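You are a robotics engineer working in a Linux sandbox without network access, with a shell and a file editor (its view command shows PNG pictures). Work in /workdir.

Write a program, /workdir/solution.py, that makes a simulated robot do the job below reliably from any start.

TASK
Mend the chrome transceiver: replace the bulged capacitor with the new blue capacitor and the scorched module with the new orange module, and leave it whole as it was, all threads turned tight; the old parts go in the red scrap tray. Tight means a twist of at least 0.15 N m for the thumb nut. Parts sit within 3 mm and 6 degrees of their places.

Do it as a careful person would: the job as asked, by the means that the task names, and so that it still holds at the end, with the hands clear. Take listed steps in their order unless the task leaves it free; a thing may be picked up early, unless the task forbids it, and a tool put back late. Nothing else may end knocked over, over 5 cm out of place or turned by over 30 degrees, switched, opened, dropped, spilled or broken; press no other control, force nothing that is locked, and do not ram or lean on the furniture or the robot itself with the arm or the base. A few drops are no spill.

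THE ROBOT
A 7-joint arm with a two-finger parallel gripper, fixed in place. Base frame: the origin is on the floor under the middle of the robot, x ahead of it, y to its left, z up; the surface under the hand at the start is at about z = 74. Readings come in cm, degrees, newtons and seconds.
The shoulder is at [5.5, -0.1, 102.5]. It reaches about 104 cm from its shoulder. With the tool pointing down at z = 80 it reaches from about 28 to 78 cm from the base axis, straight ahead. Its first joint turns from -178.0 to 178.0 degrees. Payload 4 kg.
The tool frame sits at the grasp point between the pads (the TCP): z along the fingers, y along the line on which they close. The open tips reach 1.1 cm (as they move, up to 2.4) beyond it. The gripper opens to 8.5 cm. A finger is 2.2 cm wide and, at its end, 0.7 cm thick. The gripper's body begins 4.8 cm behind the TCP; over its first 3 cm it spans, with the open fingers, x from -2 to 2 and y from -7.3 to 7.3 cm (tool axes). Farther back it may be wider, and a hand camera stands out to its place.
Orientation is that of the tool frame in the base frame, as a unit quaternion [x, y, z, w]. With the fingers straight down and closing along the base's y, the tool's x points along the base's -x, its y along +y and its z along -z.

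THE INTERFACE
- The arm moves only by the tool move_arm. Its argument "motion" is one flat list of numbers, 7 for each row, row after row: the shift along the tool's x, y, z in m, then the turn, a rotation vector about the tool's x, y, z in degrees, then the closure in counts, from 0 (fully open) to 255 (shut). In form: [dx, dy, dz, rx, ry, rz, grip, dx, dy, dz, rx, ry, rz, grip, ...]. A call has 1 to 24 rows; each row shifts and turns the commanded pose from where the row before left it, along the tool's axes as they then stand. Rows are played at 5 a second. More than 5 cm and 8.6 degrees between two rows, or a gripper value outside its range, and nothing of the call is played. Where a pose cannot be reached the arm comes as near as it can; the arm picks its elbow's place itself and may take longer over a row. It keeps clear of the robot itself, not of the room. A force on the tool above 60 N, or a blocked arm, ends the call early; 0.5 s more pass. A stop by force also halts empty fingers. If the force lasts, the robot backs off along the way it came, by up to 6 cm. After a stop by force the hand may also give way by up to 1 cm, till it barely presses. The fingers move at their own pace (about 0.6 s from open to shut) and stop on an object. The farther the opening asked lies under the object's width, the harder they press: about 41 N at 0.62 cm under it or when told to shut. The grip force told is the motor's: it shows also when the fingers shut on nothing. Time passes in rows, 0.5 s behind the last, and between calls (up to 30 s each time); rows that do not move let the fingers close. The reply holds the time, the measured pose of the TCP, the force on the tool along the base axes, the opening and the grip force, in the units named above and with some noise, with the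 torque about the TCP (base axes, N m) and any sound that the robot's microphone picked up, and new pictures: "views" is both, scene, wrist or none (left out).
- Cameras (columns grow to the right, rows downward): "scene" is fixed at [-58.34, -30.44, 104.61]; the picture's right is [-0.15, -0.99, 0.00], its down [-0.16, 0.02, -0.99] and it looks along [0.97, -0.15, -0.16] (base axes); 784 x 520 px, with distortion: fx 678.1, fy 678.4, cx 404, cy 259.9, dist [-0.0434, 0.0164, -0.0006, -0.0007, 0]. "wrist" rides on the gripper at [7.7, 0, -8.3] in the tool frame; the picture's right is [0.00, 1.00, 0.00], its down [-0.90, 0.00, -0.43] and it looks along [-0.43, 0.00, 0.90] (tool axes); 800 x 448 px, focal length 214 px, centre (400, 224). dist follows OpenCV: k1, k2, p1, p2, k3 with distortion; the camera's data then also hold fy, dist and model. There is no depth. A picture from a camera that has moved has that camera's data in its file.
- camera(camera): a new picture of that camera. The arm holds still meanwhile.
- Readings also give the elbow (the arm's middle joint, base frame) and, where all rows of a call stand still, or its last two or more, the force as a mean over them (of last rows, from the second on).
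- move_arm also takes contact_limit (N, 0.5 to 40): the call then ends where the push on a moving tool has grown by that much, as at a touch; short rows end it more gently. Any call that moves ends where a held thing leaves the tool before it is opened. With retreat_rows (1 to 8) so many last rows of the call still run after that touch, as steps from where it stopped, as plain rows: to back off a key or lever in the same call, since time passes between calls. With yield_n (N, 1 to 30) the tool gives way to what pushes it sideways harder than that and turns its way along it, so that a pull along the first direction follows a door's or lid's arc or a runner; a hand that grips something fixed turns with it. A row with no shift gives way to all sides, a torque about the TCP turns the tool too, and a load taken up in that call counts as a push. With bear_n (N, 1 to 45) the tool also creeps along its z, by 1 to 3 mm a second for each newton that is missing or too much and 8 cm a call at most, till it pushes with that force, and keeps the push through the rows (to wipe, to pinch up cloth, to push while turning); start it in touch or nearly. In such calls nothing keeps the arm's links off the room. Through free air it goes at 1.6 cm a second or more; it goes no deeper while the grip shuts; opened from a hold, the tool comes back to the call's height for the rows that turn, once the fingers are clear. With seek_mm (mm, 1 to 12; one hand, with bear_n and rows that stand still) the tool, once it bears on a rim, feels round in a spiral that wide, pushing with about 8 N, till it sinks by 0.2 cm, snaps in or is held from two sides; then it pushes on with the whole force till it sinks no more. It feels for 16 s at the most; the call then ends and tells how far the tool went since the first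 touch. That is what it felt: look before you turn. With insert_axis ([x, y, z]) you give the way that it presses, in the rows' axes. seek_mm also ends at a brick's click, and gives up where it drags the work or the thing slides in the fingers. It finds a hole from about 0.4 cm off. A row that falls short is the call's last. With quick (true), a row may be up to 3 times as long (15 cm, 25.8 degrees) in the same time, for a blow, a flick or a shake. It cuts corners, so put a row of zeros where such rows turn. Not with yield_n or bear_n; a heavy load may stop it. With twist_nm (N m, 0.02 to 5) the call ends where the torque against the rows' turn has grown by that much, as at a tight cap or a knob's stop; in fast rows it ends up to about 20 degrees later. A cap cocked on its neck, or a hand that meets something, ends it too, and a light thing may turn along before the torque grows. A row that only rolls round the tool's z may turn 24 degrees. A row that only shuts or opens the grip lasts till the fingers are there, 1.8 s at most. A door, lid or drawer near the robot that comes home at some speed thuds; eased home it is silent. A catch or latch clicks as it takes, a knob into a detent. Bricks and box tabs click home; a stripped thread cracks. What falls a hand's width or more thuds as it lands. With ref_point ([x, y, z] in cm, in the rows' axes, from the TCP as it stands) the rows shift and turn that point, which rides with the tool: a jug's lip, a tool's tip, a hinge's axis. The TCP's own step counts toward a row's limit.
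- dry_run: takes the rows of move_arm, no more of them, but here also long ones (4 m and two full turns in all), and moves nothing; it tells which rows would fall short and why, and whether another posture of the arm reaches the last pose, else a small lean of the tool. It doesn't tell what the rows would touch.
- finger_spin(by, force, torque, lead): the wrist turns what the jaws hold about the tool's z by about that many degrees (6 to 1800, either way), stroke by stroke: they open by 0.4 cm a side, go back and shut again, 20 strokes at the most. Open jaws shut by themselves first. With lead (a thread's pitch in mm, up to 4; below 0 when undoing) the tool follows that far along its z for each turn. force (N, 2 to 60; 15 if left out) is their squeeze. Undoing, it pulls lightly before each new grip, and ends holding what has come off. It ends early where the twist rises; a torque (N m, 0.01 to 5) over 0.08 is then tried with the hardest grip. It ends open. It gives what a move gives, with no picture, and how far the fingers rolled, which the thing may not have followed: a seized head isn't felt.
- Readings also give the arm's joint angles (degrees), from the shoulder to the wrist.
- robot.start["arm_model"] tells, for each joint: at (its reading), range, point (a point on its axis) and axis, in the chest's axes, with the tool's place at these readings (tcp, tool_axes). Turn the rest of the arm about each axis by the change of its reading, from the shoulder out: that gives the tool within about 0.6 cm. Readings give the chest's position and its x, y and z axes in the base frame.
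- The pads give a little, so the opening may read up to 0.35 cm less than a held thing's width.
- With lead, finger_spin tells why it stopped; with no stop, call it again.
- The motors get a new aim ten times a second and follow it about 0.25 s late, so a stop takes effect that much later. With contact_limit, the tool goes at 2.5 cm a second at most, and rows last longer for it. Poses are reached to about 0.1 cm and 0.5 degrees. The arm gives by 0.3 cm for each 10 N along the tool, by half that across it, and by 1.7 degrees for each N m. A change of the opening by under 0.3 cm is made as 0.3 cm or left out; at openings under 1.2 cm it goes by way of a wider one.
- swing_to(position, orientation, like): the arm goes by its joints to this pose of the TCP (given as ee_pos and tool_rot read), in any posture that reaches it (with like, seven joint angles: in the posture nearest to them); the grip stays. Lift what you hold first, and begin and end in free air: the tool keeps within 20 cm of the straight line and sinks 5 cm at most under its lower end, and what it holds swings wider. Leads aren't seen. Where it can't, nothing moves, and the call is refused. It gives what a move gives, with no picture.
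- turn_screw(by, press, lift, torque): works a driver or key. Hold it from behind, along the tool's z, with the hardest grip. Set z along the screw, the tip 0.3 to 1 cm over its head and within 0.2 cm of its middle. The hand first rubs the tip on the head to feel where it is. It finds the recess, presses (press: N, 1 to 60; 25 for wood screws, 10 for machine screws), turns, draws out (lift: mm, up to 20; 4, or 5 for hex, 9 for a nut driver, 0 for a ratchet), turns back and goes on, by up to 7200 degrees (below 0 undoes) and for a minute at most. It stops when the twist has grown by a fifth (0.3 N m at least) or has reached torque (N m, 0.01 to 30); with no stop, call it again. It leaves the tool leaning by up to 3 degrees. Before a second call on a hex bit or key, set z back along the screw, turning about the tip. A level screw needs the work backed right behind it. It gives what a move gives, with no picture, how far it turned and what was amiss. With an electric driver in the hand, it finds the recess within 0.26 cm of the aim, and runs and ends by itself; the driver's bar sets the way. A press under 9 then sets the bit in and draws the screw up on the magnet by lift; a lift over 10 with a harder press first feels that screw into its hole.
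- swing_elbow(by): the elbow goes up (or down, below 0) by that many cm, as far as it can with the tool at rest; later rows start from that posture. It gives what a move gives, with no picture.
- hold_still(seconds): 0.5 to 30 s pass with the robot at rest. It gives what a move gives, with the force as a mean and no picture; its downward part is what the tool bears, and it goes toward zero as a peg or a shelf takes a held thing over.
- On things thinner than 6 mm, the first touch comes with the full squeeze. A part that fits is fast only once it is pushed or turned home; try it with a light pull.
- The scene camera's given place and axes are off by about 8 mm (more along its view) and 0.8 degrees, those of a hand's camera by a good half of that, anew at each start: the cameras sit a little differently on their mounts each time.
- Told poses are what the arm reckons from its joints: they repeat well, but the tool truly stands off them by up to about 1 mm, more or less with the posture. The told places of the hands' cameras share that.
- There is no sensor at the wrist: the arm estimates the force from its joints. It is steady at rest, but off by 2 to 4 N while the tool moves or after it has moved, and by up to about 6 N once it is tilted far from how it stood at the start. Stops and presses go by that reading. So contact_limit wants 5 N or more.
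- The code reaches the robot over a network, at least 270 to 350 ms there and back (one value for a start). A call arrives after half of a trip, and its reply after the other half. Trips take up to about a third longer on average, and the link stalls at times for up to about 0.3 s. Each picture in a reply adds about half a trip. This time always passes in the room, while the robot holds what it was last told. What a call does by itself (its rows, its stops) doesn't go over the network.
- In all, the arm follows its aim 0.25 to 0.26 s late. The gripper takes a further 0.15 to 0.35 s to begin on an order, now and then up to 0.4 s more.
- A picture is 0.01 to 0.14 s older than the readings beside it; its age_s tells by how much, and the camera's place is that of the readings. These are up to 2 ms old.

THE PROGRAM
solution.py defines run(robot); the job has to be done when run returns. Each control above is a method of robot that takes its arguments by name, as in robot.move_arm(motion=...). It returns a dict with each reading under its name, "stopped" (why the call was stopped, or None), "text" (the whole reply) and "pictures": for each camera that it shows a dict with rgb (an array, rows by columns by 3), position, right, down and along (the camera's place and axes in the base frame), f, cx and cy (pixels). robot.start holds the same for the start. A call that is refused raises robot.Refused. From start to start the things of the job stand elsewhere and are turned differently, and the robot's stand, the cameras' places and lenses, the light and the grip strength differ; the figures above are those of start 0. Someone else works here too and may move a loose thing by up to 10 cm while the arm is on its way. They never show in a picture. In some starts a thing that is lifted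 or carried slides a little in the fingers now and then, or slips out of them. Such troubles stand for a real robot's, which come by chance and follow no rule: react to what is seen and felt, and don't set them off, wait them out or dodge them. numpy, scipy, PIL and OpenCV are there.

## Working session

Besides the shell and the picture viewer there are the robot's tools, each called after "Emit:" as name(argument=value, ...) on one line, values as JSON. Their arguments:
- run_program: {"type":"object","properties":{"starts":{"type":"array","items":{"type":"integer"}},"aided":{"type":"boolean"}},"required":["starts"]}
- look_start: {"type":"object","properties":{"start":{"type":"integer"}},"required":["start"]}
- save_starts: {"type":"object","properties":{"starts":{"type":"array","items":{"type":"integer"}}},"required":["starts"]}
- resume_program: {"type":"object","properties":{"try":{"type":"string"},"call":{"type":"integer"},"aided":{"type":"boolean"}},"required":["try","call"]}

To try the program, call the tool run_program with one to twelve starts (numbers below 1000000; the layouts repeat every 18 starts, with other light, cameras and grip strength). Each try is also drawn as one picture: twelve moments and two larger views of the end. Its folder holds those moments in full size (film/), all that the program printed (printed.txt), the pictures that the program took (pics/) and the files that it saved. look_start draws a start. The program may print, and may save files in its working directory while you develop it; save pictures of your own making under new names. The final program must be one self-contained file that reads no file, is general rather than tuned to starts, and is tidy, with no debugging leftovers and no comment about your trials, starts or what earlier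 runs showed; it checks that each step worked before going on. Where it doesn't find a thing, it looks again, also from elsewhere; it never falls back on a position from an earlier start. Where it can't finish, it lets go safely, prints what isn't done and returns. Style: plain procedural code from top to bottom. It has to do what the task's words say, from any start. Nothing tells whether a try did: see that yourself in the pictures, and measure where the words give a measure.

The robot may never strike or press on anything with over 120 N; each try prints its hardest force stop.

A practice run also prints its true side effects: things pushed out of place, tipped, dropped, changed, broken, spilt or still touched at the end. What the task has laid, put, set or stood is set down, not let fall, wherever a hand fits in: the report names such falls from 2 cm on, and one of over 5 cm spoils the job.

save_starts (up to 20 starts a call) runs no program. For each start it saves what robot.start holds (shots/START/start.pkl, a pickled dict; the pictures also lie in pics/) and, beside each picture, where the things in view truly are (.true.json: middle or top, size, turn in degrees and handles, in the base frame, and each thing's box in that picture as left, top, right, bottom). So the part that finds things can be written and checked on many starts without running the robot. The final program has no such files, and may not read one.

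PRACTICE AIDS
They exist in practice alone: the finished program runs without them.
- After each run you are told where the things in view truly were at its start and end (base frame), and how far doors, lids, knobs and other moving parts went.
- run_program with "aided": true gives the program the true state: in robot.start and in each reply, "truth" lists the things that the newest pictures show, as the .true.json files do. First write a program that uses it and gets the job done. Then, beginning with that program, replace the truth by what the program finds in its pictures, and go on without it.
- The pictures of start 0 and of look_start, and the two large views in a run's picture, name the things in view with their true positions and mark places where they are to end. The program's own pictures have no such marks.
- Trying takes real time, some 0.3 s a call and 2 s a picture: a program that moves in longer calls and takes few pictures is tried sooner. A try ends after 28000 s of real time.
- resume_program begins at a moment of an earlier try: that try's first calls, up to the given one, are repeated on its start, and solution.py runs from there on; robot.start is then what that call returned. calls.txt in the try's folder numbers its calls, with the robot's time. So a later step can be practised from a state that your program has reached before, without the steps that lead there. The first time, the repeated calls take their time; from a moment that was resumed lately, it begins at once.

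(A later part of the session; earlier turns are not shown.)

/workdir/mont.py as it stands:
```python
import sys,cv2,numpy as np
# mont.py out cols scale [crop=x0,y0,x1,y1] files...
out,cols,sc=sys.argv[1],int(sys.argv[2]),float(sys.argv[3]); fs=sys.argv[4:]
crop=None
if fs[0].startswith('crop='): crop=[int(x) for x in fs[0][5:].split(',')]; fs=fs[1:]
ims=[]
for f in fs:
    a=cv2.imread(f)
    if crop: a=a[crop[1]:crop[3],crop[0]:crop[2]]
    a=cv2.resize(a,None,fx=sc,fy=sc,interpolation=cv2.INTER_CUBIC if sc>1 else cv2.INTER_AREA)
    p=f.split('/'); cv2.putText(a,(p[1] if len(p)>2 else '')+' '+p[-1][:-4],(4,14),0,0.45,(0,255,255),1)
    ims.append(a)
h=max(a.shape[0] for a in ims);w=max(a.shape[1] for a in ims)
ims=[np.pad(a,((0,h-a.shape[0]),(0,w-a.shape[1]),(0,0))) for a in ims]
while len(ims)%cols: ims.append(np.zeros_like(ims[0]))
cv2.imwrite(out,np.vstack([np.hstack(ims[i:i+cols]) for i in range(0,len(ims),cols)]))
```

View /workdir/v/a.png

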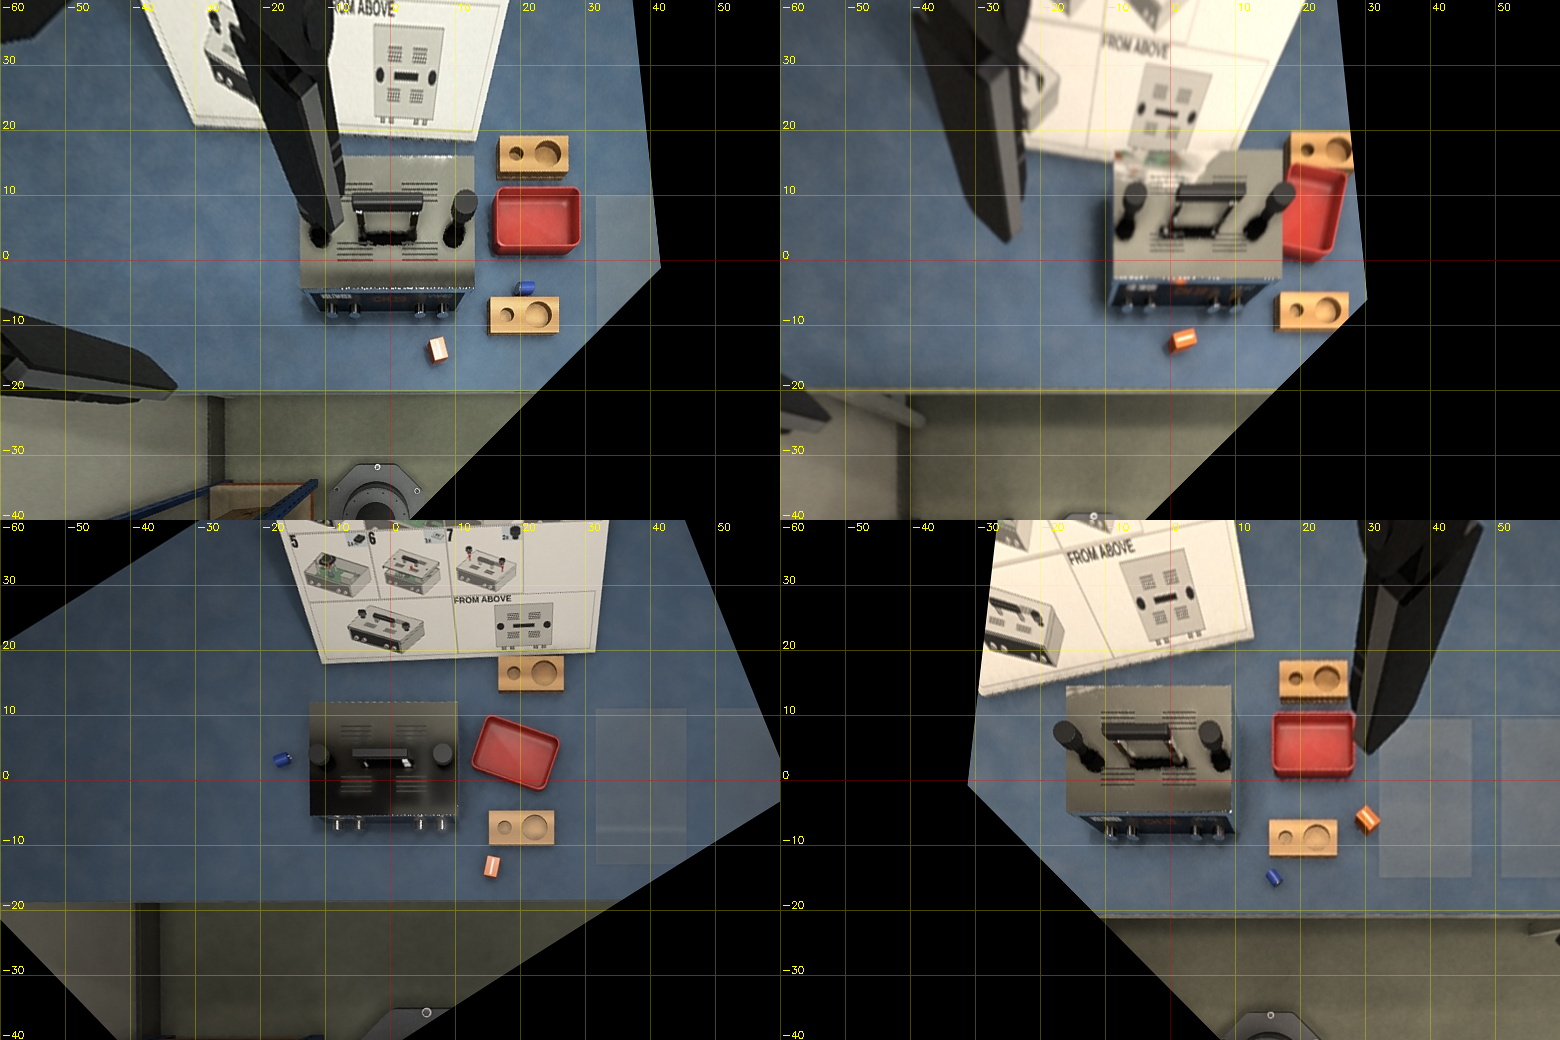

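```bash
cd /workdir; cat > lib.py <<'EOF'
import numpy as np, cv2, json, pickle
from scipy.spatial.transform import Rotation as Rot
def pose(r): return np.array(r['ee_pos'],float), Rot.from_quat(r['tool_rot']).as_matrix()
c=np.array([35.83,-43.03,0]); ey=np.array([1,-1,0])/2**.5; ex=np.array([-1,-1,0])/2**.5
E=np.column_stack([ex,ey,[0,0,1]])
def P(x,y,z): return c+x*ex+y*ey+[0,0,z]
def D(yaw,tilt=0):
    a=np.radians(yaw-135)
    x=np.array([np.cos(a),np.sin(a),0]); z=np.array([0,0,-1.])
    return np.column_stack([x,np.cross(z,x),z])@Rot.from_euler('y',tilt,degrees=True).as_matrix()
def rows_to(p0,R0,p1,R1,grip,step=4.5,turn=8.0):
    rv=Rot.from_matrix(R0.T@R1).as_rotvec()
    n=int(max(1,np.ceil(np.linalg.norm(p1-p0)/step),np.ceil(np.degrees(np.linalg.norm(rv))/turn)))
    rows=[];R=R0
    for i in range(n):
        d=R.T@(p1-p0)/n/100
        rows.append([*d,*np.degrees(rv/n),grip])
        R=R@Rot.from_rotvec(rv/n).as_matrix()
    return rows
def G(w): return int(round(np.clip((8.51-w)/8.51*255*0.995,0,255)))
class Arm:
    def __init__(s,robot,grip=0):
        s.r=robot; s.last=robot.start; s.grip=grip; s.p,s.R=pose(s.last); s.quiet=False
    def rep(s,tag):
        r=s.last; p,R=pose(r)
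        ex_=[l[:200] for l in r['text'].split('\n') if not l.startswith(('chest','elbow','joint','tool_rot','time','ee_pos','contact_f','wrist_t','width','grasp','mean','stopped: stopped in row'))]
        print(tag,np.round((p-c)@E,2),'e',np.round((p-s.p)@E,2),'%.2f'%np.degrees(Rot.from_matrix(s.R.T@R).magnitude()),'F',np.round(np.array(r.get('mean force',r['contact_force']))@E,1),'w',r['width'],'STOP' if r['stopped'] else '',*ex_)
    def swing(s,p,R):
        az=np.degrees(np.arctan2(p[1],p[0]-5.5)); q7=(np.degrees(np.arctan2(R[1,0],R[0,0]))-az+180)%360-180
        s.last=s.r.swing_to(position=list(p),orientation=list(Rot.from_matrix(R).as_quat()),like=[az,35,0,85,0,60,q7]); s.p,s.R=np.array(p),R; s.rep('swing')
    def go(s,p,R=None,views=None,step=4.5,turn=8.0,still=0,tag=None,**kw):
        R=s.R if R is None else R; p=np.array(p,float); p0=s.p
        rows=rows_to(s.p,s.R,p,R,s.grip,step,turn)+[[0]*6+[s.grip]]*(still or (2 if views else 0))
        while rows:
            part,rows=rows[:24],rows[24:]
            k=dict(kw)
            if views and not rows: k['views']=views
            s.last=s.r.move_arm(motion=[float(v) for r in part for v in r],**k)
            if s.last['stopped']: break
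        s.p,s.R=p,R
        if s.last['stopped']:
            d=(p-p0)/max(1e-9,np.linalg.norm(p-p0)); s.p=p0+d*((pose(s.last)[0]-p0)@d)
        if kw or tag or np.linalg.norm(pose(s.last)[0]-s.p)>0.15: s.rep(tag or 'go')
        if 'bear_n' in kw: s.p=pose(s.last)[0]
        return s.last
    def set_grip(s,g,**kw):
        s.grip=g; s.last=s.r.move_arm(motion=[0,0,0,0,0,0,g],**kw); s.rep('grip'); return s.last
def tr(a,*n):
    for t in a.last['truth']:
        if any(k in t['name'] for k in n) and 'centre' in t:
            d=np.array(t['centre'])-c; print('   T',t['name'],round(d@ex,2),round(d@ey,2),d[2],t['yaw'],t['tilt'],t['foot_top_z'])
def tp(a,n):
    return [np.array(t['centre']) for t in a.last['truth'] if n in t['name'] and 'centre' in t][0]
EOF
cat > solution.py <<'EOF'
exec(open('/workdir/lib.py').read())
def run(robot):
    a=Arm(robot,0); up=np.array([0,0,1.])
    a.swing(P(0,-5,95),D(90))
    a.grip=G(3.0)
    ce=P(17.25,-15.03,74.9); h=E@np.array([np.cos(np.radians(88)),np.sin(np.radians(88)),0])
    psi=30; R=D(88,-psi)
    A=ce+h*(-1.2+0.35+2.2*np.cos(np.radians(psi))); A[2]=74.25
    t=A-R@[1.1,0,2.4]
    a.go(t+10*up,D(88),views='wrist')
    a.go(t+3*up,R,views='wrist')
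    a.go(t,contact_limit=6,views='both')
    a.set_grip(255,views='wrist'); inh=R.T@(ce-t); print('inh',inh)
    a.go(t+6*up,views='wrist'); tr(a,'blue')
    R=D(90,90-psi); s=P(0,-15.5,75.2); t=s-R@inh
    a.go(t+7*up,D(90))
    a.go(t+7*up,R,views='both',tag='over'); print(a.last['joint angles']); tr(a,'blue')
    a.go(t+1*up)
    a.go(t-0.5*up,contact_limit=5,views='both'); tr(a,'blue')
    a.set_grip(G(3.0),views='wrist'); tr(a,'blue')
    a.go(a.p+5*up,views='wrist')
    a.go(s+[0,0,10],D(90),views='wrist'); tr(a,'blue')
    s=tp(a,'blue')
    a.go(s+[0,0,2.6],contact_limit=6,views='wrist')
    a.set_grip(255,views='wrist')
    a.go(s+[0,0,11])
    a.go(P(-4.1,1.23,86),D(180),views='wrist'); tr(a,'blue')
    for dx,dy in ((0.1,0),(0.2,0),(0.3,0),(0,0.2),(0,0.3)):
        a.go(P(-4.1+dx,1.23+dy,80.2))
        a.go(P(-4.1+dx,1.23+dy,78.4),contact_limit=5,step=0.2,tag='touch %.1f %.1f'%(dx,dy),views='wrist'); tr(a,'blue','chassis')
        a.go(a.p+1.2*up)
    a.go(P(-4.1,1.23,80.2))
EOF
```

```text
(no output)
```

Emit:
resume_program(try="006_start0", call=109, aided=true)

```text
start 0: the program ran to its end; ended at 641 s after 33 calls; force stops 1, the hardest at 60 N; side effects: none; picture: runs/009_start0/film.png
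truly, at the start (base frame, cm): chrome cover middle [35.9, -43.0, 81.0], turned -135.0 degrees; blue capacitor middle [13.0, -44.6, 74.9], turned 133.0 degrees; orange module middle [26.3, -52.7, 75.2], turned 77.0 degrees; thumb nut middle [42.1, -36.8, 81.4], turned -135.0 degrees; thumb nut middle [29.7, -49.2, 81.4], turned -135.0 degrees; red scrap tray top [18.7, -59.4, 74.4], turned 58.0 degrees; red scrap tray middle [18.7, -59.4, 75.1], turned 58.0 degrees; transceiver chassis middle [35.5, -42.5, 77.7], turned -135.0 degrees; short bubble sheet middle [6.9, -68.4, 74.2], its own corners [[3.4, -55.0, 74.2], [-6.5, -64.9, 74.2], [10.4, -81.9, 74.2], [20.3, -72.0, 74.2]], 100% lying open
truly, at the end (base frame, cm): loudspeaker middle [47.2, -20.3, 74.8], turned -135.0 degrees; chrome cover middle [60.5, -29.7, 76.2], turned -135.0 degrees; blue capacitor middle [25.1, -32.1, 74.9], turned -129.0 degrees; orange module middle [26.3, -52.7, 75.2], turned 77.0 degrees; screening can middle [52.9, -14.7, 75.5], turned -135.0 degrees; thumb nut middle [44.5, -28.8, 75.2], turned -135.0 degrees; thumb nut middle [40.9, -25.3, 75.2], turned -135.0 degrees; bulged capacitor middle [21.3, -56.4, 75.3], turned 148.0 degrees; scorched module middle [17.8, -61.1, 75.6], turned -122.0 degrees; red scrap tray top [18.7, -59.4, 74.4], turned 58.0 degrees; transceiver chassis middle [35.4, -42.5, 77.7], turned -135.0 degrees; transceiver leaflet middle [56.5, -59.1, 87.3], turned -152.0 degrees; red scrap tray middle [18.7, -59.4, 75.1], turned 58.0 degrees; short bubble sheet middle [6.9, -68.4, 74.2], its own corners [[3.4, -55.0, 74.2], [-6.5, -64.9, 74.2], [10.4, -81.9, 74.2], [20.3, -72.0, 74.2]], 100% lying open
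-3.92  2.1  79.09] e [-0.02  0.87  0.  ] 33.47 F [ 1.8 -1.1  3. ] w 0.0 STOP stops so far: 1, the hardest at 60 N stopped in row 9: the force on the tool changed by as much as was asked; the commanded pose now lies on the row's line, as far along as the tool got
   T blue capacitor -0.14 -15.32 74.9 -129.0 90 [73.8, 76.0]
   T transceiver chassis -0.07 -0.68 77.7 -135.0 0 [74.0, 81.4]
go [-4.    2.7  79.97] e [-0.1   1.47 -0.32] 33.75 F [-0.1 -0.4  3.1] w 0.0  stops so far: 1, the hardest at 60 N
go [-3.86  2.7  79.92] e [-0.06  1.47 -0.28] 33.72 F [-0.8  0.4  1.5] w 0.0  stops so far: 1, the hardest at 60 N
touch 0.3 0.0 [-3.87  2.09 79.08] e [-0.07  0.86  0.  ] 33.60 F [-0.4 -0.8  2.7] w 0.0 STOP stops so far: 1, the hardest at 60 N stopped in row 8: the force on the tool changed by as much as was asked; the commanded pose now lies on the row's line, as far along as the tool got
   T blue capacitor -0.14 -15.32 74.9 -129.0 90 [73.8, 76.0]
   T transceiver chassis -0.07 -0.68 77.7 -135.0 0 [74.0, 81.4]
go [-3.83  2.74 79.97] e [-0.03  1.51 -0.31] 33.72 F [0.1 0.1 1.2] w 0.0  stops so far: 1, the hardest at 60 N
go [-4.21  2.88 79.82] e [-0.11  1.45 -0.38] 34.00 F [0.6 0.9 1.3] w 0.0  stops so far: 1, the hardest at 60 N
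touch 0.0 0.2 [-4.15  2.37 79.21] e [-0.05  0.94  0.  ] 33.89 F [ 0.1 -0.2  3.1] w 0.0 STOP stops so far: 1, the hardest at 60 N stopped in row 7: the force on the tool changed by as much as was asked; the commanded pose now lies on the row's line, as far along as the tool got
   T blue capacitor -0.14 -15.32 74.9 -129.0 90 [73.8, 76.0]
   T transceiver chassis -0.07 -0.68 77.7 -135.0 0 [74.0, 81.4]
go [-4.1   3.08 80.15] e [-0.    1.65 -0.26] 34.00 F [0.8 1.3 2.5] w 0.0  stops so far: 1, the hardest at 60 N
go [-4.19  3.04 79.91] e [-0.09  1.51 -0.29] 34.00 F [-0.   0.6  0.9] w 0.0  stops so far: 1, the hardest at 60 N
touch 0.0 0.3 [-4.14  2.57 79.27] e [-0.04  1.04  0.  ] 33.89 F [ 1.6 -1.1  3.7] w 0.0 STOP stops so far: 1, the hardest at 60 N stopped in row 7: the force on the tool changed by as much as was asked; the commanded pose now lies on the row's line, as far along as the tool got
   T blue capacitor -0.14 -15.32 74.9 -129.0 90 [73.8, 76.0]
   T transceiver chassis -0.07 -0.68 77.7 -135.0 0 [74.0, 81.4]
go [-4.16  3.28 80.22] e [-0.06  1.75 -0.25] 33.95 F [ 0.8 -1.1  2.5] w 0.0  stops so far: 1, the hardest at 60 N
go [-4.16  2.8  80.17] e [-0.06  1.57 -0.03] 34.00 F [ 0.5 -0.2  2.8] w 0.0  stops so far: 1, the hardest at 60 N
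```

```bash
cd /workdir; head -24 runs/009_start0/printed.txt | cut -c1-230; python3 mont.py v/a.png 3 0.6 $(ls runs/009_start0/pics/*.png | tail -n +1 | grep -v 000_ | head -12)
```

```text
swing [ 6.000e-02 -5.030e+00  9.499e+01] e [ 0.06 -0.03 -0.01] 0.24 F [-0.3  0.   0.3] w 8.51 
go [ 17.21 -13.75  76.89] e [-0.08 -0.02  0.01] 0.29 F [-0.4 -0.5  2.3] w 3.08 
grip [ 17.27 -13.81  76.91] e [-0.02 -0.08  0.03] 0.29 F [0.3 0.4 2.7] w 1.76 
inh [-1.38878407e-01  2.59531168e-15  2.36471143e+00]
   T blue capacitor 17.18 -15.1 81.0 -135.0 90 [80.0, 82.0]
over [ 3.000e-02 -1.748e+01  8.352e+01] e [ 0.03 -0.    0.02] 33.57 F [-1.3 -0.4  1.7] w 1.76  out of reach, approached as far as the arm can: row 4 (row 4: joint 4 at its end (1 is at the shoulder); short by 0.0 cm and 3.0 degree
[-94.2, 24.5, -30.9, 144.9, -11.7, -11.1, 35.0]
   T blue capacitor -0.07 -16.52 81.4 143.0 34 [79.8, 82.9]
go [ 1.000e-02 -1.747e+01  8.351e+01] e [0.01 0.01 6.01] 33.57 F [-1.3 -0.4  1.6] w 1.76  out of reach, approached as far as the arm can: row 1 (row 1: joint 4 at its end (1 is at the shoulder); short by 2.9 cm and 0.0 degrees)
go [ 6.000e-02 -1.758e+01  8.328e+01] e [ 0.06 -0.1   7.28] 33.62 F [-2.  -0.3  0.4] w 1.76  out of reach, approached as far as the arm can: row 1 (row 1: joint 4 at its end (1 is at the shoulder); short by 1.3 cm and 0.0 degrees)
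   T blue capacitor -0.07 -16.66 81.2 143.0 34 [79.6, 82.7]
grip [ 6.000e-02 -1.757e+01  8.329e+01] e [ 0.06 -0.09  7.29] 33.54 F [-1.3 -0.5  0.8] w 3.04 
   T blue capacitor -0.14 -15.32 74.9 -129.0 90 [73.8, 76.0]
go [-1.000e-02 -1.483e+01  8.750e+01] e [-0.01  2.65  6.5 ] 33.54 F [-1.3 -0.5  0.8] w 3.04 
go [-1.000e-02 -1.084e+01  8.998e+01] e [-0.01  4.66  4.78] 33.44 F [0.2 0.3 2.1] w 3.04 
   T blue capacitor -0.14 -15.32 74.9 -129.0 90 [73.8, 76.0]
go [-8.000e-02 -1.497e+01  8.338e+01] e [0.06 0.35 5.88] 33.44 F [-0.7 -0.3  1.3] w 3.04 
grip [-7.000e-02 -1.496e+01  8.340e+01] e [0.07 0.35 5.9 ] 33.44 F [-0.7 -0.2  1.4] w 0.0 
go [ -0.11 -10.26  90.35] e [0.04 5.06 4.45] 33.18 F [-0.4  0.4  1.3] w 0.0 
go [-4.06  3.58 81.28] e [ 0.04  2.35 -4.72] 33.78 F [-0.6  0.4  1.4] w 0.0 
   T blue capacitor -0.14 -15.32 74.9 -129.0 90 [73.8, 76.0]
go [-4.02  2.05 79.19] e [-0.03  0.82 -0.  ] 33.95 F [-0.1 -8.1  7.3] w 0.33 STOP stops so far: 1, the hardest at 60 N stopped in row 2: the force on the tool passed its limit at 60 N (the readings are from after the stop); the co
touch 0.1 0.0 [-4.01  2.04 79.04] e [-0.02  0.81  0.  ] 33.43 F [ 1.7 -0.1  2.7] w 0.0 STOP stops so far: 1, the hardest at 60 N stopped in row 4: the force on the tool changed by as much as was asked; the commanded pose now lies 
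   T blue capacitor -0.14 -15.32 74.9 -129.0 90 [73.8, 76.0]
```

View /workdir/v/a.png

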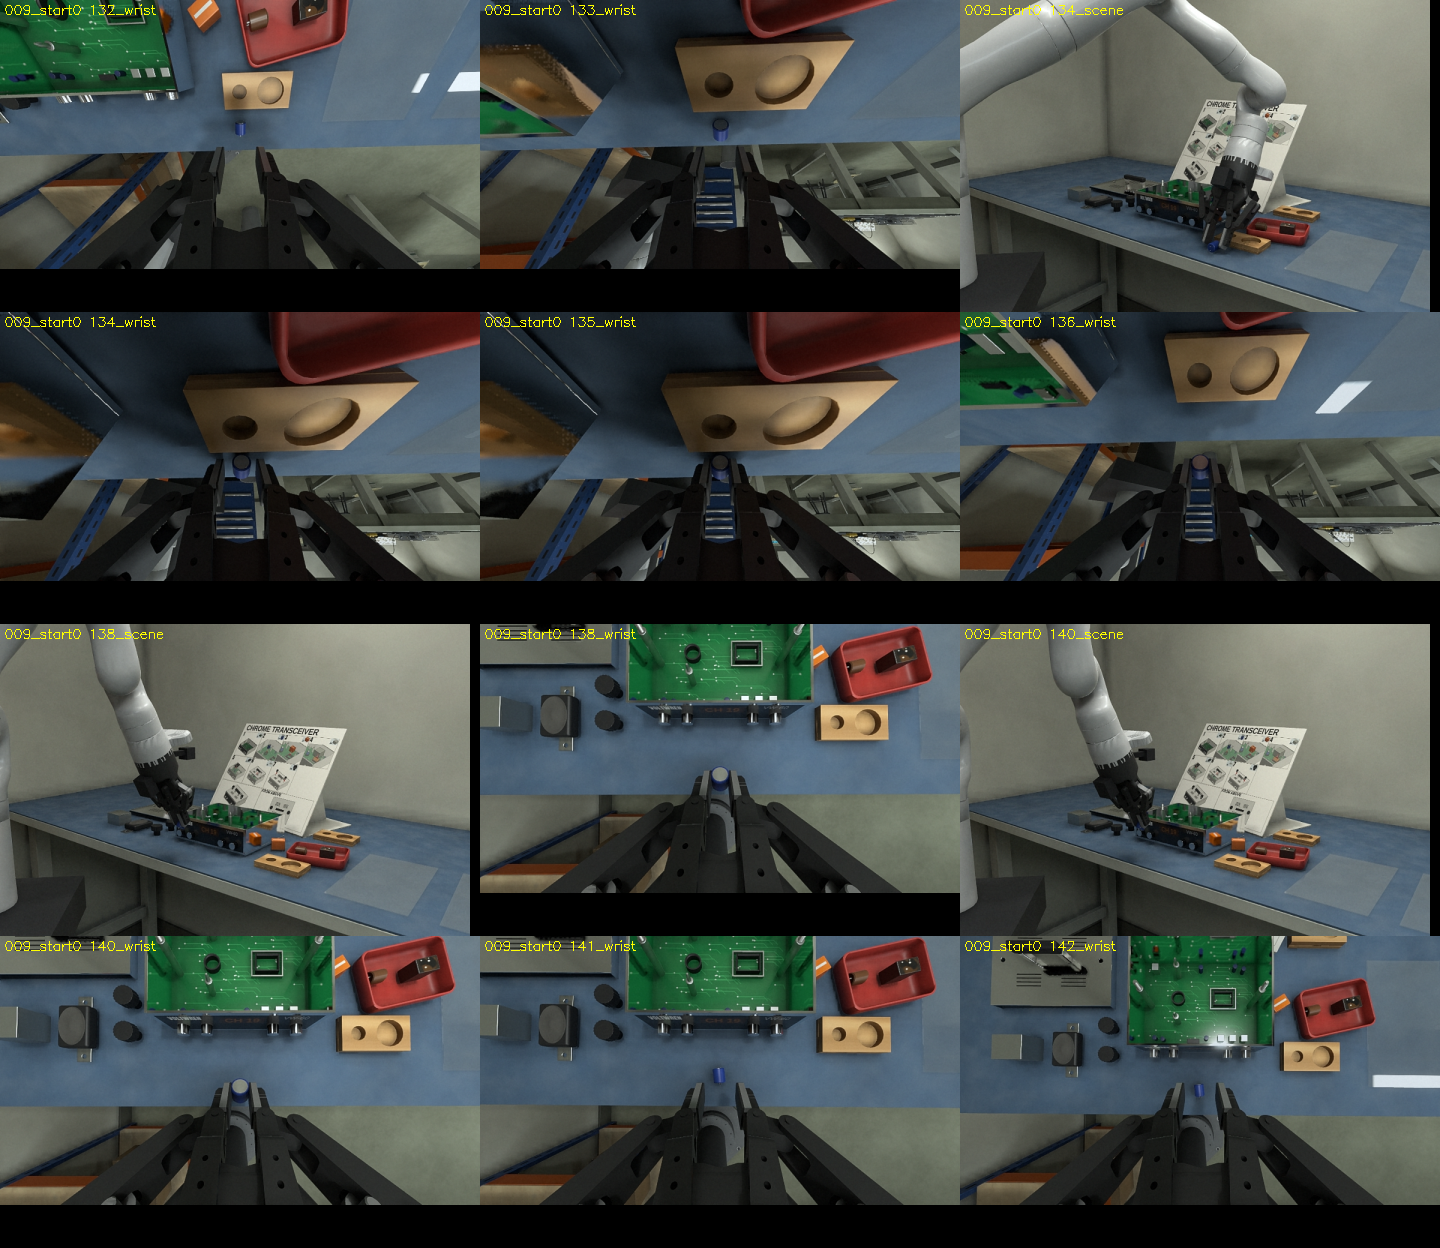

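```bash
cd /workdir; python3 - <<'EOF'
s=open('lib.py').read()
s=s.replace("        if 'bear_n' in kw:","        if 'out of reach' in s.last['text'] or (s.last['stopped'] and not kw): s.rep('FAIL'); raise RuntimeError('short')\n        if 'bear_n' in kw:")
s=s.replace("def pose(r)","np.set_printoptions(suppress=True)\ndef pose(r)")
s=s.replace("'stopped: stopped in row'","'stopped in row','stops so'")
open('lib.py','w').write(s)
s=open('solution.py').read()
s=s.replace("psi=30","psi=35").replace("R=D(90,90-psi); s=P(0,-15.5,75.2)","R=D(180,90-psi); s=P(0,-17,75.2)").replace("a.go(t+7*up,D(90))","a.go(t+9*up,D(180))").replace("a.go(t+3*up,R,views='wrist')","a.go(t+3*up,R)").replace("views='both'","views='wrist'")
s=s.replace("a.go(t-0.5*up,contact_limit=5,views='wrist')","a.go(t-0.5*up,contact_limit=5,views='both')")
open('solution.py','w').write(s)
EOF
```

```text
(no output)
```

Emit:
resume_program(try="006_start0", call=109, aided=true)

```text
start 0: the program ran to its end; ended at 645 s after 33 calls; force stops 0; side effects: rp capacitor is still touched; picture: runs/010_start0/film.png
truly, at the start (base frame, cm): chrome cover middle [35.9, -43.0, 81.0], turned -135.0 degrees; blue capacitor middle [13.0, -44.6, 74.9], turned 133.0 degrees; orange module middle [26.3, -52.7, 75.2], turned 77.0 degrees; thumb nut middle [42.1, -36.8, 81.4], turned -135.0 degrees; thumb nut middle [29.7, -49.2, 81.4], turned -135.0 degrees; red scrap tray top [18.7, -59.4, 74.4], turned 58.0 degrees; red scrap tray middle [18.7, -59.4, 75.1], turned 58.0 degrees; transceiver chassis middle [35.5, -42.5, 77.7], turned -135.0 degrees; short bubble sheet middle [6.9, -68.4, 74.2], its own corners [[3.4, -55.0, 74.2], [-6.5, -64.9, 74.2], [10.4, -81.9, 74.2], [20.3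, -72.0, 74.2]], 100% lying open
truly, at the end (base frame, cm): loudspeaker middle [47.2, -20.3, 74.8], turned -135.0 degrees; chrome cover middle [60.5, -29.7, 76.2], turned -135.0 degrees; blue capacitor middle [39.7, -40.9, 77.6], turned -38.0 degrees; orange module middle [26.3, -52.7, 75.2], turned 77.0 degrees; screening can middle [52.9, -14.7, 75.5], turned -135.0 degrees; thumb nut middle [44.5, -28.8, 75.2], turned -135.0 degrees; thumb nut middle [40.9, -25.3, 75.2], turned -135.0 degrees; bulged capacitor middle [21.3, -56.4, 75.3], turned 148.0 degrees; scorched module middle [17.8, -61.1, 75.6], turned -122.0 degrees; red scrap tray top [18.7, -59.4, 74.4], turned 58.0 degrees; transceiver chassis middle [35.4, -42.5, 77.7], turned -135.0 degrees; transceiver leaflet middle [56.5, -59.1, 87.3], turned -152.0 degrees; red scrap tray middle [18.7, -59.4, 75.1], turned 58.0 degrees; short bubble sheet middle [6.9, -68.4, 74.2], its own corners [[3.4, -55.0, 74.2], [-6.5, -64.9, 74.2], [10.4, -81.9, 74.2], [20.3, -72.0, 74.2]], 100% lying open
swing [ 0.   -5.01 94.97] e [-0.   -0.01 -0.03] 0.16 F [ 0.3 -0.1  1.8] w 8.51 
go [ 17.33 -13.63  76.8 ] e [ 0.03 -0.02 -0.05] 0.23 F [1.2 1.1 0.7] w 3.08 
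grip [ 17.34 -13.62  76.82] e [ 0.04 -0.02 -0.03] 0.23 F [1.4 1.1 0.5] w 1.8 
inh [-0.0527676  -0.          2.41367308]
   T blue capacitor 17.18 -15.1 81.0 -137.0 90 [80.0, 82.0]
over [  1.99 -17.01  83.64] e [ 0.05 -0.01  0.01] 0.35 F [0.3 0.6 1.8] w 1.8 
[-117.5, 63.4, -44.8, 93.7, -3.7, 69.6, 127.2]
   T blue capacitor -0.0 -17.01 82.2 -130.0 1 [80.9, 83.4]
go [  2.02 -16.99  76.68] e [0.07 0.01 0.  ] 0.39 F [1.3 1.5 2.7] w 1.8 STOP
   T blue capacitor 0.07 -16.94 75.2 -130.0 1 [74.0, 76.4]
grip [  1.99 -17.01  76.68] e [ 0.05 -0.01  0.  ] 0.27 F [0.9 1.2 2.2] w 3.04 
   T blue capacitor 0.07 -16.94 75.2 -130.0 0 [74.0, 76.4]
   T blue capacitor 0.07 -16.94 75.2 -130.0 0 [74.0, 76.4]
go [  0.12 -17.02  77.83] e [ 0.05 -0.08  0.03] 0.16 F [1.7 0.  1.4] w 3.04 
grip [  0.12 -17.01  77.84] e [ 0.05 -0.06  0.04] 0.23 F [ 1.5 -0.1  1.6] w 1.8 
go [  0.23 -16.98  86.22] e [ 0.16 -0.04  0.02] 0.23 F [-0.9 -0.4  2. ] w 1.8 
   T blue capacitor -4.1 1.23 83.4 -39.0 0 [82.2, 84.6]
touch 0.1 0.0 [-3.97  1.24 78.9 ] e [0.03 0.01 0.  ] 0.12 F [ 0.4 -0.8  2.1] w 1.8 STOP
   T blue capacitor -4.1 1.23 76.3 -39.0 0 [75.1, 77.5]
   T transceiver chassis -0.07 -0.68 77.7 -135.0 0 [74.0, 81.4]
touch 0.2 0.0 [-3.92  1.18 78.9 ] e [-0.02 -0.05  0.  ] 0.12 F [-0.4 -0.2  0.5] w 1.8 STOP
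   T blue capacitor -4.03 1.3 76.3 -39.0 0 [75.1, 77.5]
   T transceiver chassis -0.07 -0.68 77.7 -135.0 0 [74.0, 81.4]
touch 0.3 0.0 [-3.95  1.23 78.92] e [-0.15  0.    0.  ] 0.12 F [ 0.6 -0.7  3.4] w 1.8 STOP
   T blue capacitor -4.03 1.3 76.3 -39.0 0 [75.1, 77.5]
   T transceiver chassis -0.07 -0.68 77.7 -135.0 0 [74.0, 81.4]
touch 0.0 0.2 [-4.11  1.42 79.28] e [-0.01 -0.01  0.  ] 0.12 F [ 0.4 -1.6  2.1] w 1.8 STOP
   T blue capacitor -4.17 1.44 76.7 -39.0 1 [75.5, 77.9]
   T transceiver chassis -0.07 -0.68 77.7 -135.0 0 [74.0, 81.4]
touch 0.0 0.3 [-4.12  1.53 79.28] e [-0.02 -0.    0.  ] 0.12 F [-0.8 -1.1  2.4] w 1.8 STOP
   T blue capacitor -4.24 1.51 76.7 -39.0 1 [75.5, 77.9]
   T transceiver chassis -0.07 -0.68 77.7 -135.0 0 [74.0, 81.4]
```

```bash
cd /workdir; tail -1 runs/010_start0/calls.txt; cat > solution.py <<'EOF'
exec(open('/workdir/lib.py').read())
def run(robot):
    a=Arm(robot,255); up=np.array([0,0,1.]); a.R=D(180)
    a.go(P(-4.1,1.55,80.2))
    a.go(P(-4.1,1.55,78.4),contact_limit=5); tr(a,'blue')
    a.go(a.p,still=3,bear_n=14,seek_mm=5,views='wrist',tag='seek'); tr(a,'blue','chassis')
    a.go(a.p,still=5,bear_n=22,views='wrist',tag='press'); tr(a,'blue','chassis')
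    a.go(a.p+[0,0,0.0],still=3,tag='still')
    a.set_grip(G(3))
    a.go(P(-4.1,1.23,88),views='wrist'); tr(a,'blue','chassis')
    m=tp(a,'orange'); R=D(-148)
    a.grip=G(2.8)
    a.go(m+12*up,D(180)); a.go(m+12*up,R)
    print(a.last['joint angles'])
    a.go(m+2.6*up,contact_limit=6,views='both')
    a.set_grip(255,views='wrist')
    a.go(m+12*up)
    a.go(P(4,1.23,87),D(180),views='wrist'); tr(a,'orange')
    for dx,dy,dyaw in ((0,0,0),(0.15,0,0),(0.25,0,0),(0,0.15,0),(0,0.25,0),(0,0,3),(0,0,6)):
        a.go(P(4+dx,1.23+dy,80.2),D(180+dyaw))
        a.go(P(4+dx,1.23+dy,78.4),contact_limit=5,step=0.2,tag='touch %.2f %.2f %d'%(dx,dy,dyaw),views='wrist'); tr(a,'orange')
        a.go(a.p+1.2*up)
    a.go(P(4.3,1.5,80.2),D(180))
    a.go(P(4.3,1.5,78.4),contact_limit=5)
    a.go(a.p,still=3,bear_n=14,seek_mm=5,views='wrist',tag='seek'); tr(a,'orange','chassis')
    a.go(a.p,still=5,bear_n=22,views='wrist',tag='press'); tr(a,'orange','chassis')
    a.set_grip(G(3))
    a.go(P(4,1.23,88),views='wrist'); tr(a,'orange','chassis')
EOF
```

```text
142 645.2 s move_arm
```

Emit:
resume_program(try="010_start0", call=142, aided=true)

```text
start 0: the program ran to its end; ended at 733 s after 40 calls; force stops 0; side effects: none; picture: runs/011_start0/film.png
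truly, at the start (base frame, cm): chrome cover middle [35.9, -43.0, 81.0], turned -135.0 degrees; blue capacitor middle [13.0, -44.6, 74.9], turned 133.0 degrees; orange module middle [26.3, -52.7, 75.2], turned 77.0 degrees; thumb nut middle [42.1, -36.8, 81.4], turned -135.0 degrees; thumb nut middle [29.7, -49.2, 81.4], turned -135.0 degrees; red scrap tray top [18.7, -59.4, 74.4], turned 58.0 degrees; red scrap tray middle [18.7, -59.4, 75.1], turned 58.0 degrees; transceiver chassis middle [35.5, -42.5, 77.7], turned -135.0 degrees; short bubble sheet middle [6.9, -68.4, 74.2], its own corners [[3.4, -55.0, 74.2], [-6.5, -64.9, 74.2], [10.4, -81.9, 74.2], [20.3, -72.0, 74.2]], 100% lying open
truly, at the end (base frame, cm): loudspeaker middle [47.2, -20.3, 74.8], turned -135.0 degrees; chrome cover middle [60.5, -29.7, 76.2], turned -135.0 degrees; blue capacitor middle [39.6, -41.0, 76.2], turned -38.0 degrees; orange module middle [34.0, -46.7, 76.2], turned 46.0 degrees; screening can middle [52.9, -14.7, 75.5], turned -135.0 degrees; thumb nut middle [44.5, -28.8, 75.2], turned -135.0 degrees; thumb nut middle [40.9, -25.3, 75.2], turned -135.0 degrees; bulged capacitor middle [21.3, -56.4, 75.3], turned 148.0 degrees; scorched module middle [17.8, -61.1, 75.6], turned -122.0 degrees; red scrap tray top [18.7, -59.4, 74.4], turned 58.0 degrees; transceiver chassis middle [35.5, -42.6, 77.7], turned -135.0 degrees; red scrap tray middle [18.7, -59.4, 75.1], turned 58.0 degrees; transceiver leaflet middle [56.5, -59.1, 87.3], turned -152.0 degrees; short bubble sheet middle [6.9, -68.4, 74.2], its own corners [[3.4, -55.0, 74.2], [-6.5, -64.9, 74.2], [10.4, -81.9, 74.2], [20.3, -72.0, 74.2]], 100% lying open
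1] e [-0.09  0.05 -1.19] 0.48 F [-0.3 -0.4  0.8] w 3.04 
   T blue capacitor -4.1 1.23 76.2 -38.0 0 [75.0, 77.4]
   T transceiver chassis -0.07 -0.68 77.7 -135.0 0 [74.0, 81.4]
go [13.46  0.18 86.05] e [-0.11  0.08 -1.15] 0.36 F [0.4 0.1 1.2] w 2.75 
go [13.49  0.16 86.08] e [-0.08  0.06 -1.12] 0.33 F [ 0.4 -0.8  2. ] w 2.75 
[-77.6, 45.5, -16.6, 75.3, 13.7, 61.2, 136.1]
go [13.55  0.1  77.81] e [-0.03 -0.    0.  ] 0.27 F [-1.1 -0.3  3. ] w 2.75 STOP
grip [13.54  0.13 77.84] e [-0.04  0.04  0.03] 0.24 F [-1.5 -0.3  2. ] w 2.0 
   T orange module 3.89 1.3 84.3 45.0 2 [83.0, 85.5]
touch 0.00 0.00 0 [ 3.97  1.27 79.47] e [-0.03  0.04  0.  ] 0.61 F [-0.6 -0.8  1.2] w 2.0 STOP
   T orange module 3.89 1.3 76.8 45.0 2 [75.6, 78.1]
touch 0.15 0.00 0 [ 3.97  1.3  79.62] e [-0.18  0.07  0.  ] 0.64 F [-1.3 -1.1  2.9] w 2.0 STOP
   T orange module 3.89 1.3 77.0 45.0 2 [75.7, 78.2]
touch 0.25 0.00 0 [ 4.24  1.24 79.27] e [-0.01  0.01  0.  ] 0.61 F [-2.1  1.6  2.2] w 2.0 STOP
   T orange module 4.17 1.3 76.6 45.0 2 [75.4, 77.9]
touch 0.00 0.15 0 [ 3.98  1.31 79.38] e [-0.02 -0.07  0.  ] 0.75 F [-1.2 -3.3  4.7] w 2.0 STOP
   T orange module 3.89 1.3 76.8 45.0 3 [75.5, 78.0]
go [ 4.01  1.45 80.44] e [ 0.01  0.07 -0.14] 0.61 F [-0.8  0.4  1.3] w 2.0 
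touch 0.00 0.25 0 [ 4.01  1.53 79.28] e [0.01 0.05 0.  ] 0.61 F [0.1 0.5 1.1] w 2.0 STOP
   T orange module 3.96 1.51 76.6 45.0 2 [75.4, 77.9]
touch 0.00 0.00 3 [ 3.97  1.27 79.43] e [-0.03  0.04  0.  ] 0.68 F [0.6 0.6 2.4] w 2.0 STOP
   T orange module 3.89 1.3 76.8 48.0 2 [75.6, 78.1]
touch 0.00 0.00 6 [ 3.96  1.27 79.45] e [-0.04  0.04  0.  ] 0.58 F [0.6 1.3 2.1] w 2.0 STOP
   T orange module 3.89 1.3 76.8 51.0 2 [75.6, 78.1]
go [ 4.3   1.57 79.27] e [-0.    0.07  0.  ] 0.58 F [-0.9 -0.8 -0.7] w 2.0 STOP
seek [ 3.95  1.24 79.11] e [-0.35 -0.26 -0.16] 1.35 F [ 0.2 -0.   8.9] w 2.0  the tool went since the first touch: [0.02, 0.49, -0.14]
   T orange module 3.89 1.3 76.5 46.0 1 [75.3, 77.7]
   T transceiver chassis -0.07 -0.54 77.7 -135.0 0 [74.0, 81.4]
press [ 3.97  1.26 78.8 ] e [ 0.03  0.01 -0.31] 1.35 F [ 0.8 -5.9 18.9] w 2.0  heard: snap
   T orange module 3.89 1.3 76.2 46.0 1 [75.0, 77.4]
   T transceiver chassis -0.07 -0.54 77.7 -135.0 0 [74.0, 81.4]
grip [ 3.98  1.24 78.8 ] e [ 0.01 -0.02  0.  ] 1.35 F [ 0.1 -0.1  2.2] w 3.08 
go [ 3.64  1.35 86.9 ] e [-0.36  0.12 -1.1 ] 1.29 F [-0.2  0.1  2.2] w 3.08 
   T orange module 3.89 1.3 76.2 46.0 1 [75.0, 77.4]
   T transceiver chassis -0.07 -0.54 77.7 -135.0 0 [74.0, 81.4]
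```

```bash
cd /workdir; head -12 runs/011_start0/printed.txt | cut -c1-230; ls runs/011_start0/pics/*.png | xargs -n1 basename | tr '\n' ' '; F=($(ls runs/011_start0/pics/*wrist.png)); python3 mont.py v/a.png 4 2.2 crop=310,170,490,340 ${F[@]:1:8}
```

```text
go [-4.12  1.53 79.28] e [-0.02 -0.02  0.  ] 0.12 F [-1.  -1.7  0.9] w 1.8 STOP
   T blue capacitor -4.24 1.51 76.7 -38.0 1 [75.5, 77.9]
seek [-3.97  1.2  78.77] e [ 0.13 -0.35 -0.51] 0.52 F [-1.  -1.3  7.8] w 1.8 STOP the tool went since the first touch: [-0.32, 0.14, -0.5] heard: snap
   T blue capacitor -4.1 1.23 76.2 -38.0 0 [75.0, 77.4]
   T transceiver chassis -0.07 -0.68 77.7 -135.0 0 [74.0, 81.4]
press [-3.97  1.2  78.77] e [0. 0. 0.] 0.52 F [-0.8 -5.  18.6] w 1.76 
   T blue capacitor -4.1 1.23 76.2 -38.0 0 [75.0, 77.4]
   T transceiver chassis -0.07 -0.68 77.7 -135.0 0 [74.0, 81.4]
still [-3.97  1.2  78.77] e [0. 0. 0.] 0.52 F [-0.9 -5.9 21.4] w 1.76 
grip [-3.97  1.2  78.77] e [0. 0. 0.] 0.52 F [0.5 0.  0.2] w 3.04 
go [-4.19  1.28 86.81] e [-0.09  0.05 -1.19] 0.48 F [-0.3 -0.4  0.8] w 3.04 
   T blue capacitor -4.1 1.23 76.2 -38.0 0 [75.0, 77.4]
169_wrist.png 170_wrist.png 173_wrist.png 176_scene.png 176_wrist.png 177_wrist.png 179_wrist.png 181_wrist.png 184_wrist.png 187_wrist.png 190_wrist.png 193_wrist.png 196_wrist.png 199_wrist.png 204_wrist.png 205_wrist.png 207_wrist.png 
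```

View /workdir/v/a.png

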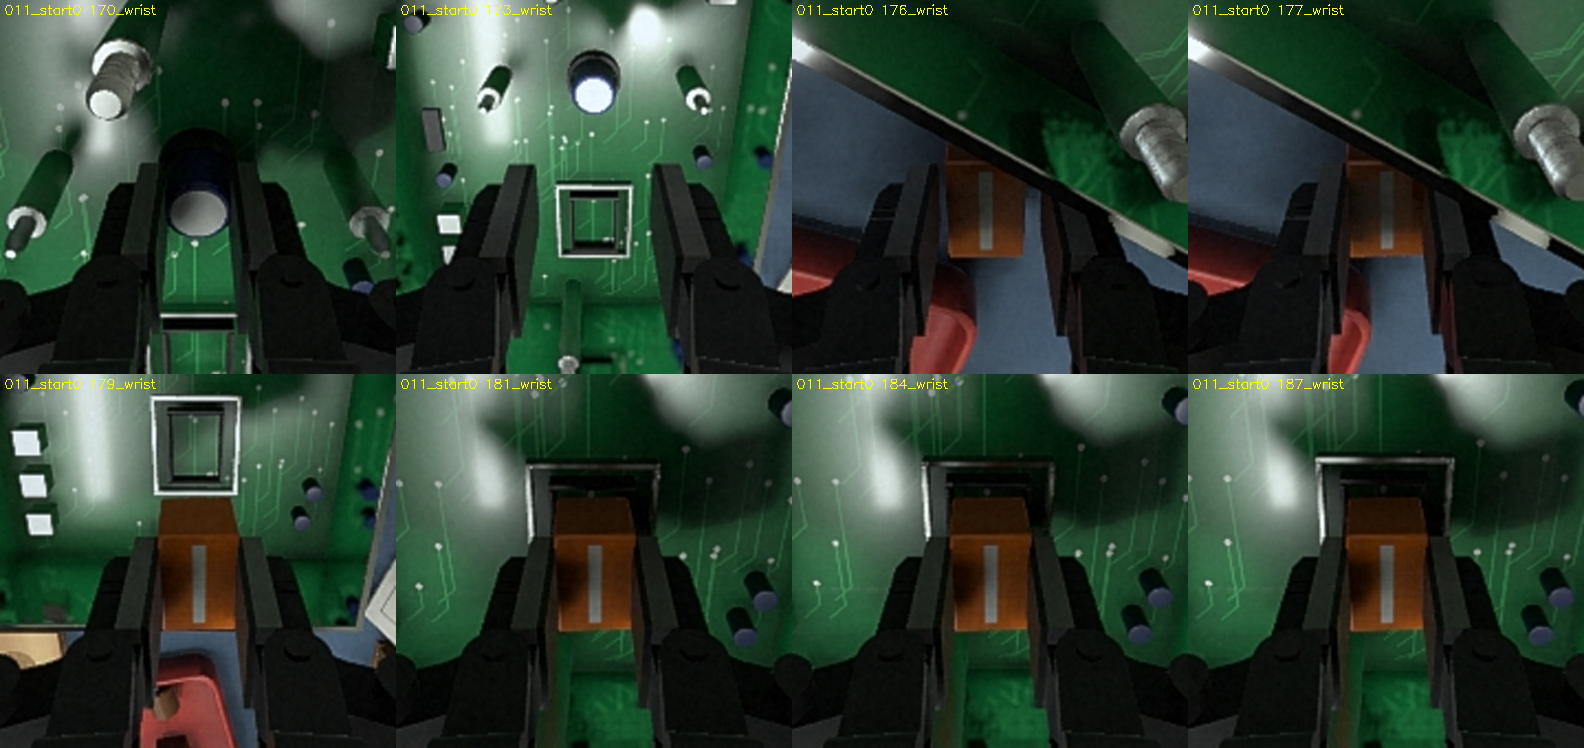

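```bash
cd /workdir; tail -1 runs/011_start0/calls.txt; cat >> lib.py <<'EOF'
def sync(a):
    p,R=a.p,a.R
    a.go(p,still=2); a.p,a.R=pose(a.last); a.go(p,R,still=2)
EOF
cat > solution.py <<'EOF'
exec(open('/workdir/lib.py').read())
def run(robot):
    a=Arm(robot,G(5.2)); up=np.array([0,0,1.])
    m=tp(a,'screening')
    a.go(P(0,0,92),D(180)); a.go(m+14*up,views='wrist')
    m=tp(a,'screening'); a.go(m+[0,0,2.3],contact_limit=6); a.set_grip(255)
    a.go(m+13*up); a.go(P(3.93,1.3,88),views='wrist'); sync(a); tr(a,'screening','orange')
    for dx,dy,dyaw in ((0,0,0),(0.12,0,0),(0.22,0,0),(0,0.12,0),(0,0.22,0),(0,0,3),(0,0,6)):
        a.go(P(3.93+dx,1.3+dy,80.2),D(180+dyaw))
        a.go(P(3.93+dx,1.3+dy,78.4),contact_limit=7,step=0.2,tag='touch %.2f %.2f %d'%(dx,dy,dyaw),views='wrist'); tr(a,'screening')
        a.go(a.p+1.2*up)
    a.go(P(4.2,1.55,80.2),D(180))
    a.go(P(4.2,1.55,78.4),contact_limit=7)
    a.go(a.p,still=3,bear_n=12,seek_mm=5,views='wrist',tag='seek'); tr(a,'screening','chassis')
    a.go(a.p,still=5,bear_n=15,views='wrist',tag='press'); tr(a,'screening','chassis')
    a.set_grip(G(5.2))
    a.go(P(4,1.23,89),views='wrist'); tr(a,'screening','chassis'); sync(a)
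    a.grip=G(5.4)
    m=tp(a,'loud'); a.go(m+14*up,D(90),views='wrist'); sync(a)
    m=tp(a,'loud'); a.go(m+[0,0,1.9],contact_limit=6); a.set_grip(255)
    a.go(m+13*up); a.go(P(-4.1,1.3,88),views='wrist'); sync(a); tr(a,'loud','blue')
    for dx,dy,dyaw in ((0,0,0),(0.15,0,0),(0.25,0,0),(0.35,0,0),(0,0.15,0),(0,0.25,0),(0,0,2),(0,0,4)):
        a.go(P(-4.1+dx,1.3+dy,82.4),D(90+dyaw))
        a.go(P(-4.1+dx,1.3+dy,80),contact_limit=7,step=0.2,tag='touch %.2f %.2f %d'%(dx,dy,dyaw),views='wrist'); tr(a,'loud')
        a.go(a.p+1.5*up)
    a.go(P(-4.1,1.3,82.4),D(90))
    a.go(P(-4.1,1.3,80),contact_limit=7)
    a.go(a.p,still=5,bear_n=10,views='wrist',tag='press'); tr(a,'loud','chassis')
    a.set_grip(G(5.4))
    a.go(P(-4.1,1.3,92),views='wrist'); tr(a,'loud','chassis'); sync(a)
    a.grip=G(4)
    m=tp(a,'cover'); a.go(m+14*up,D(180),views='wrist'); sync(a)
    a.go(m+[0,0,2.9],contact_limit=6); a.set_grip(255,views='wrist')
    a.go(m+13*up); a.go(P(-0.07,0.1,89),views='wrist'); sync(a); tr(a,'cover')
    for dx,dy,dyaw in ((0,0,0),(0.15,0,0),(0.25,0,0),(0.35,0,0),(0,0.15,0),(0,0.25,0),(0,0,1),(0,0,2)):
        a.go(P(-0.07+dx,0.1+dy,86),D(180+dyaw))
        a.go(P(-0.07+dx,0.1+dy,83.5),contact_limit=7,step=0.2,tag='touch %.2f %.2f %d'%(dx,dy,dyaw),views='wrist'); tr(a,'cover')
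        a.go(a.p+1.8*up)
    a.go(P(-0.07,0.1,86),D(180))
    a.go(P(-0.07,0.1,83.5),contact_limit=7)
    a.go(a.p,still=5,bear_n=10,views='wrist',tag='press'); tr(a,'cover','chassis')
    a.set_grip(G(4))
    a.go(P(0,0,92),views='wrist'); tr(a,'cover','chassis'); sync(a)
EOF
```

```text
182 732.0 s move_arm
```

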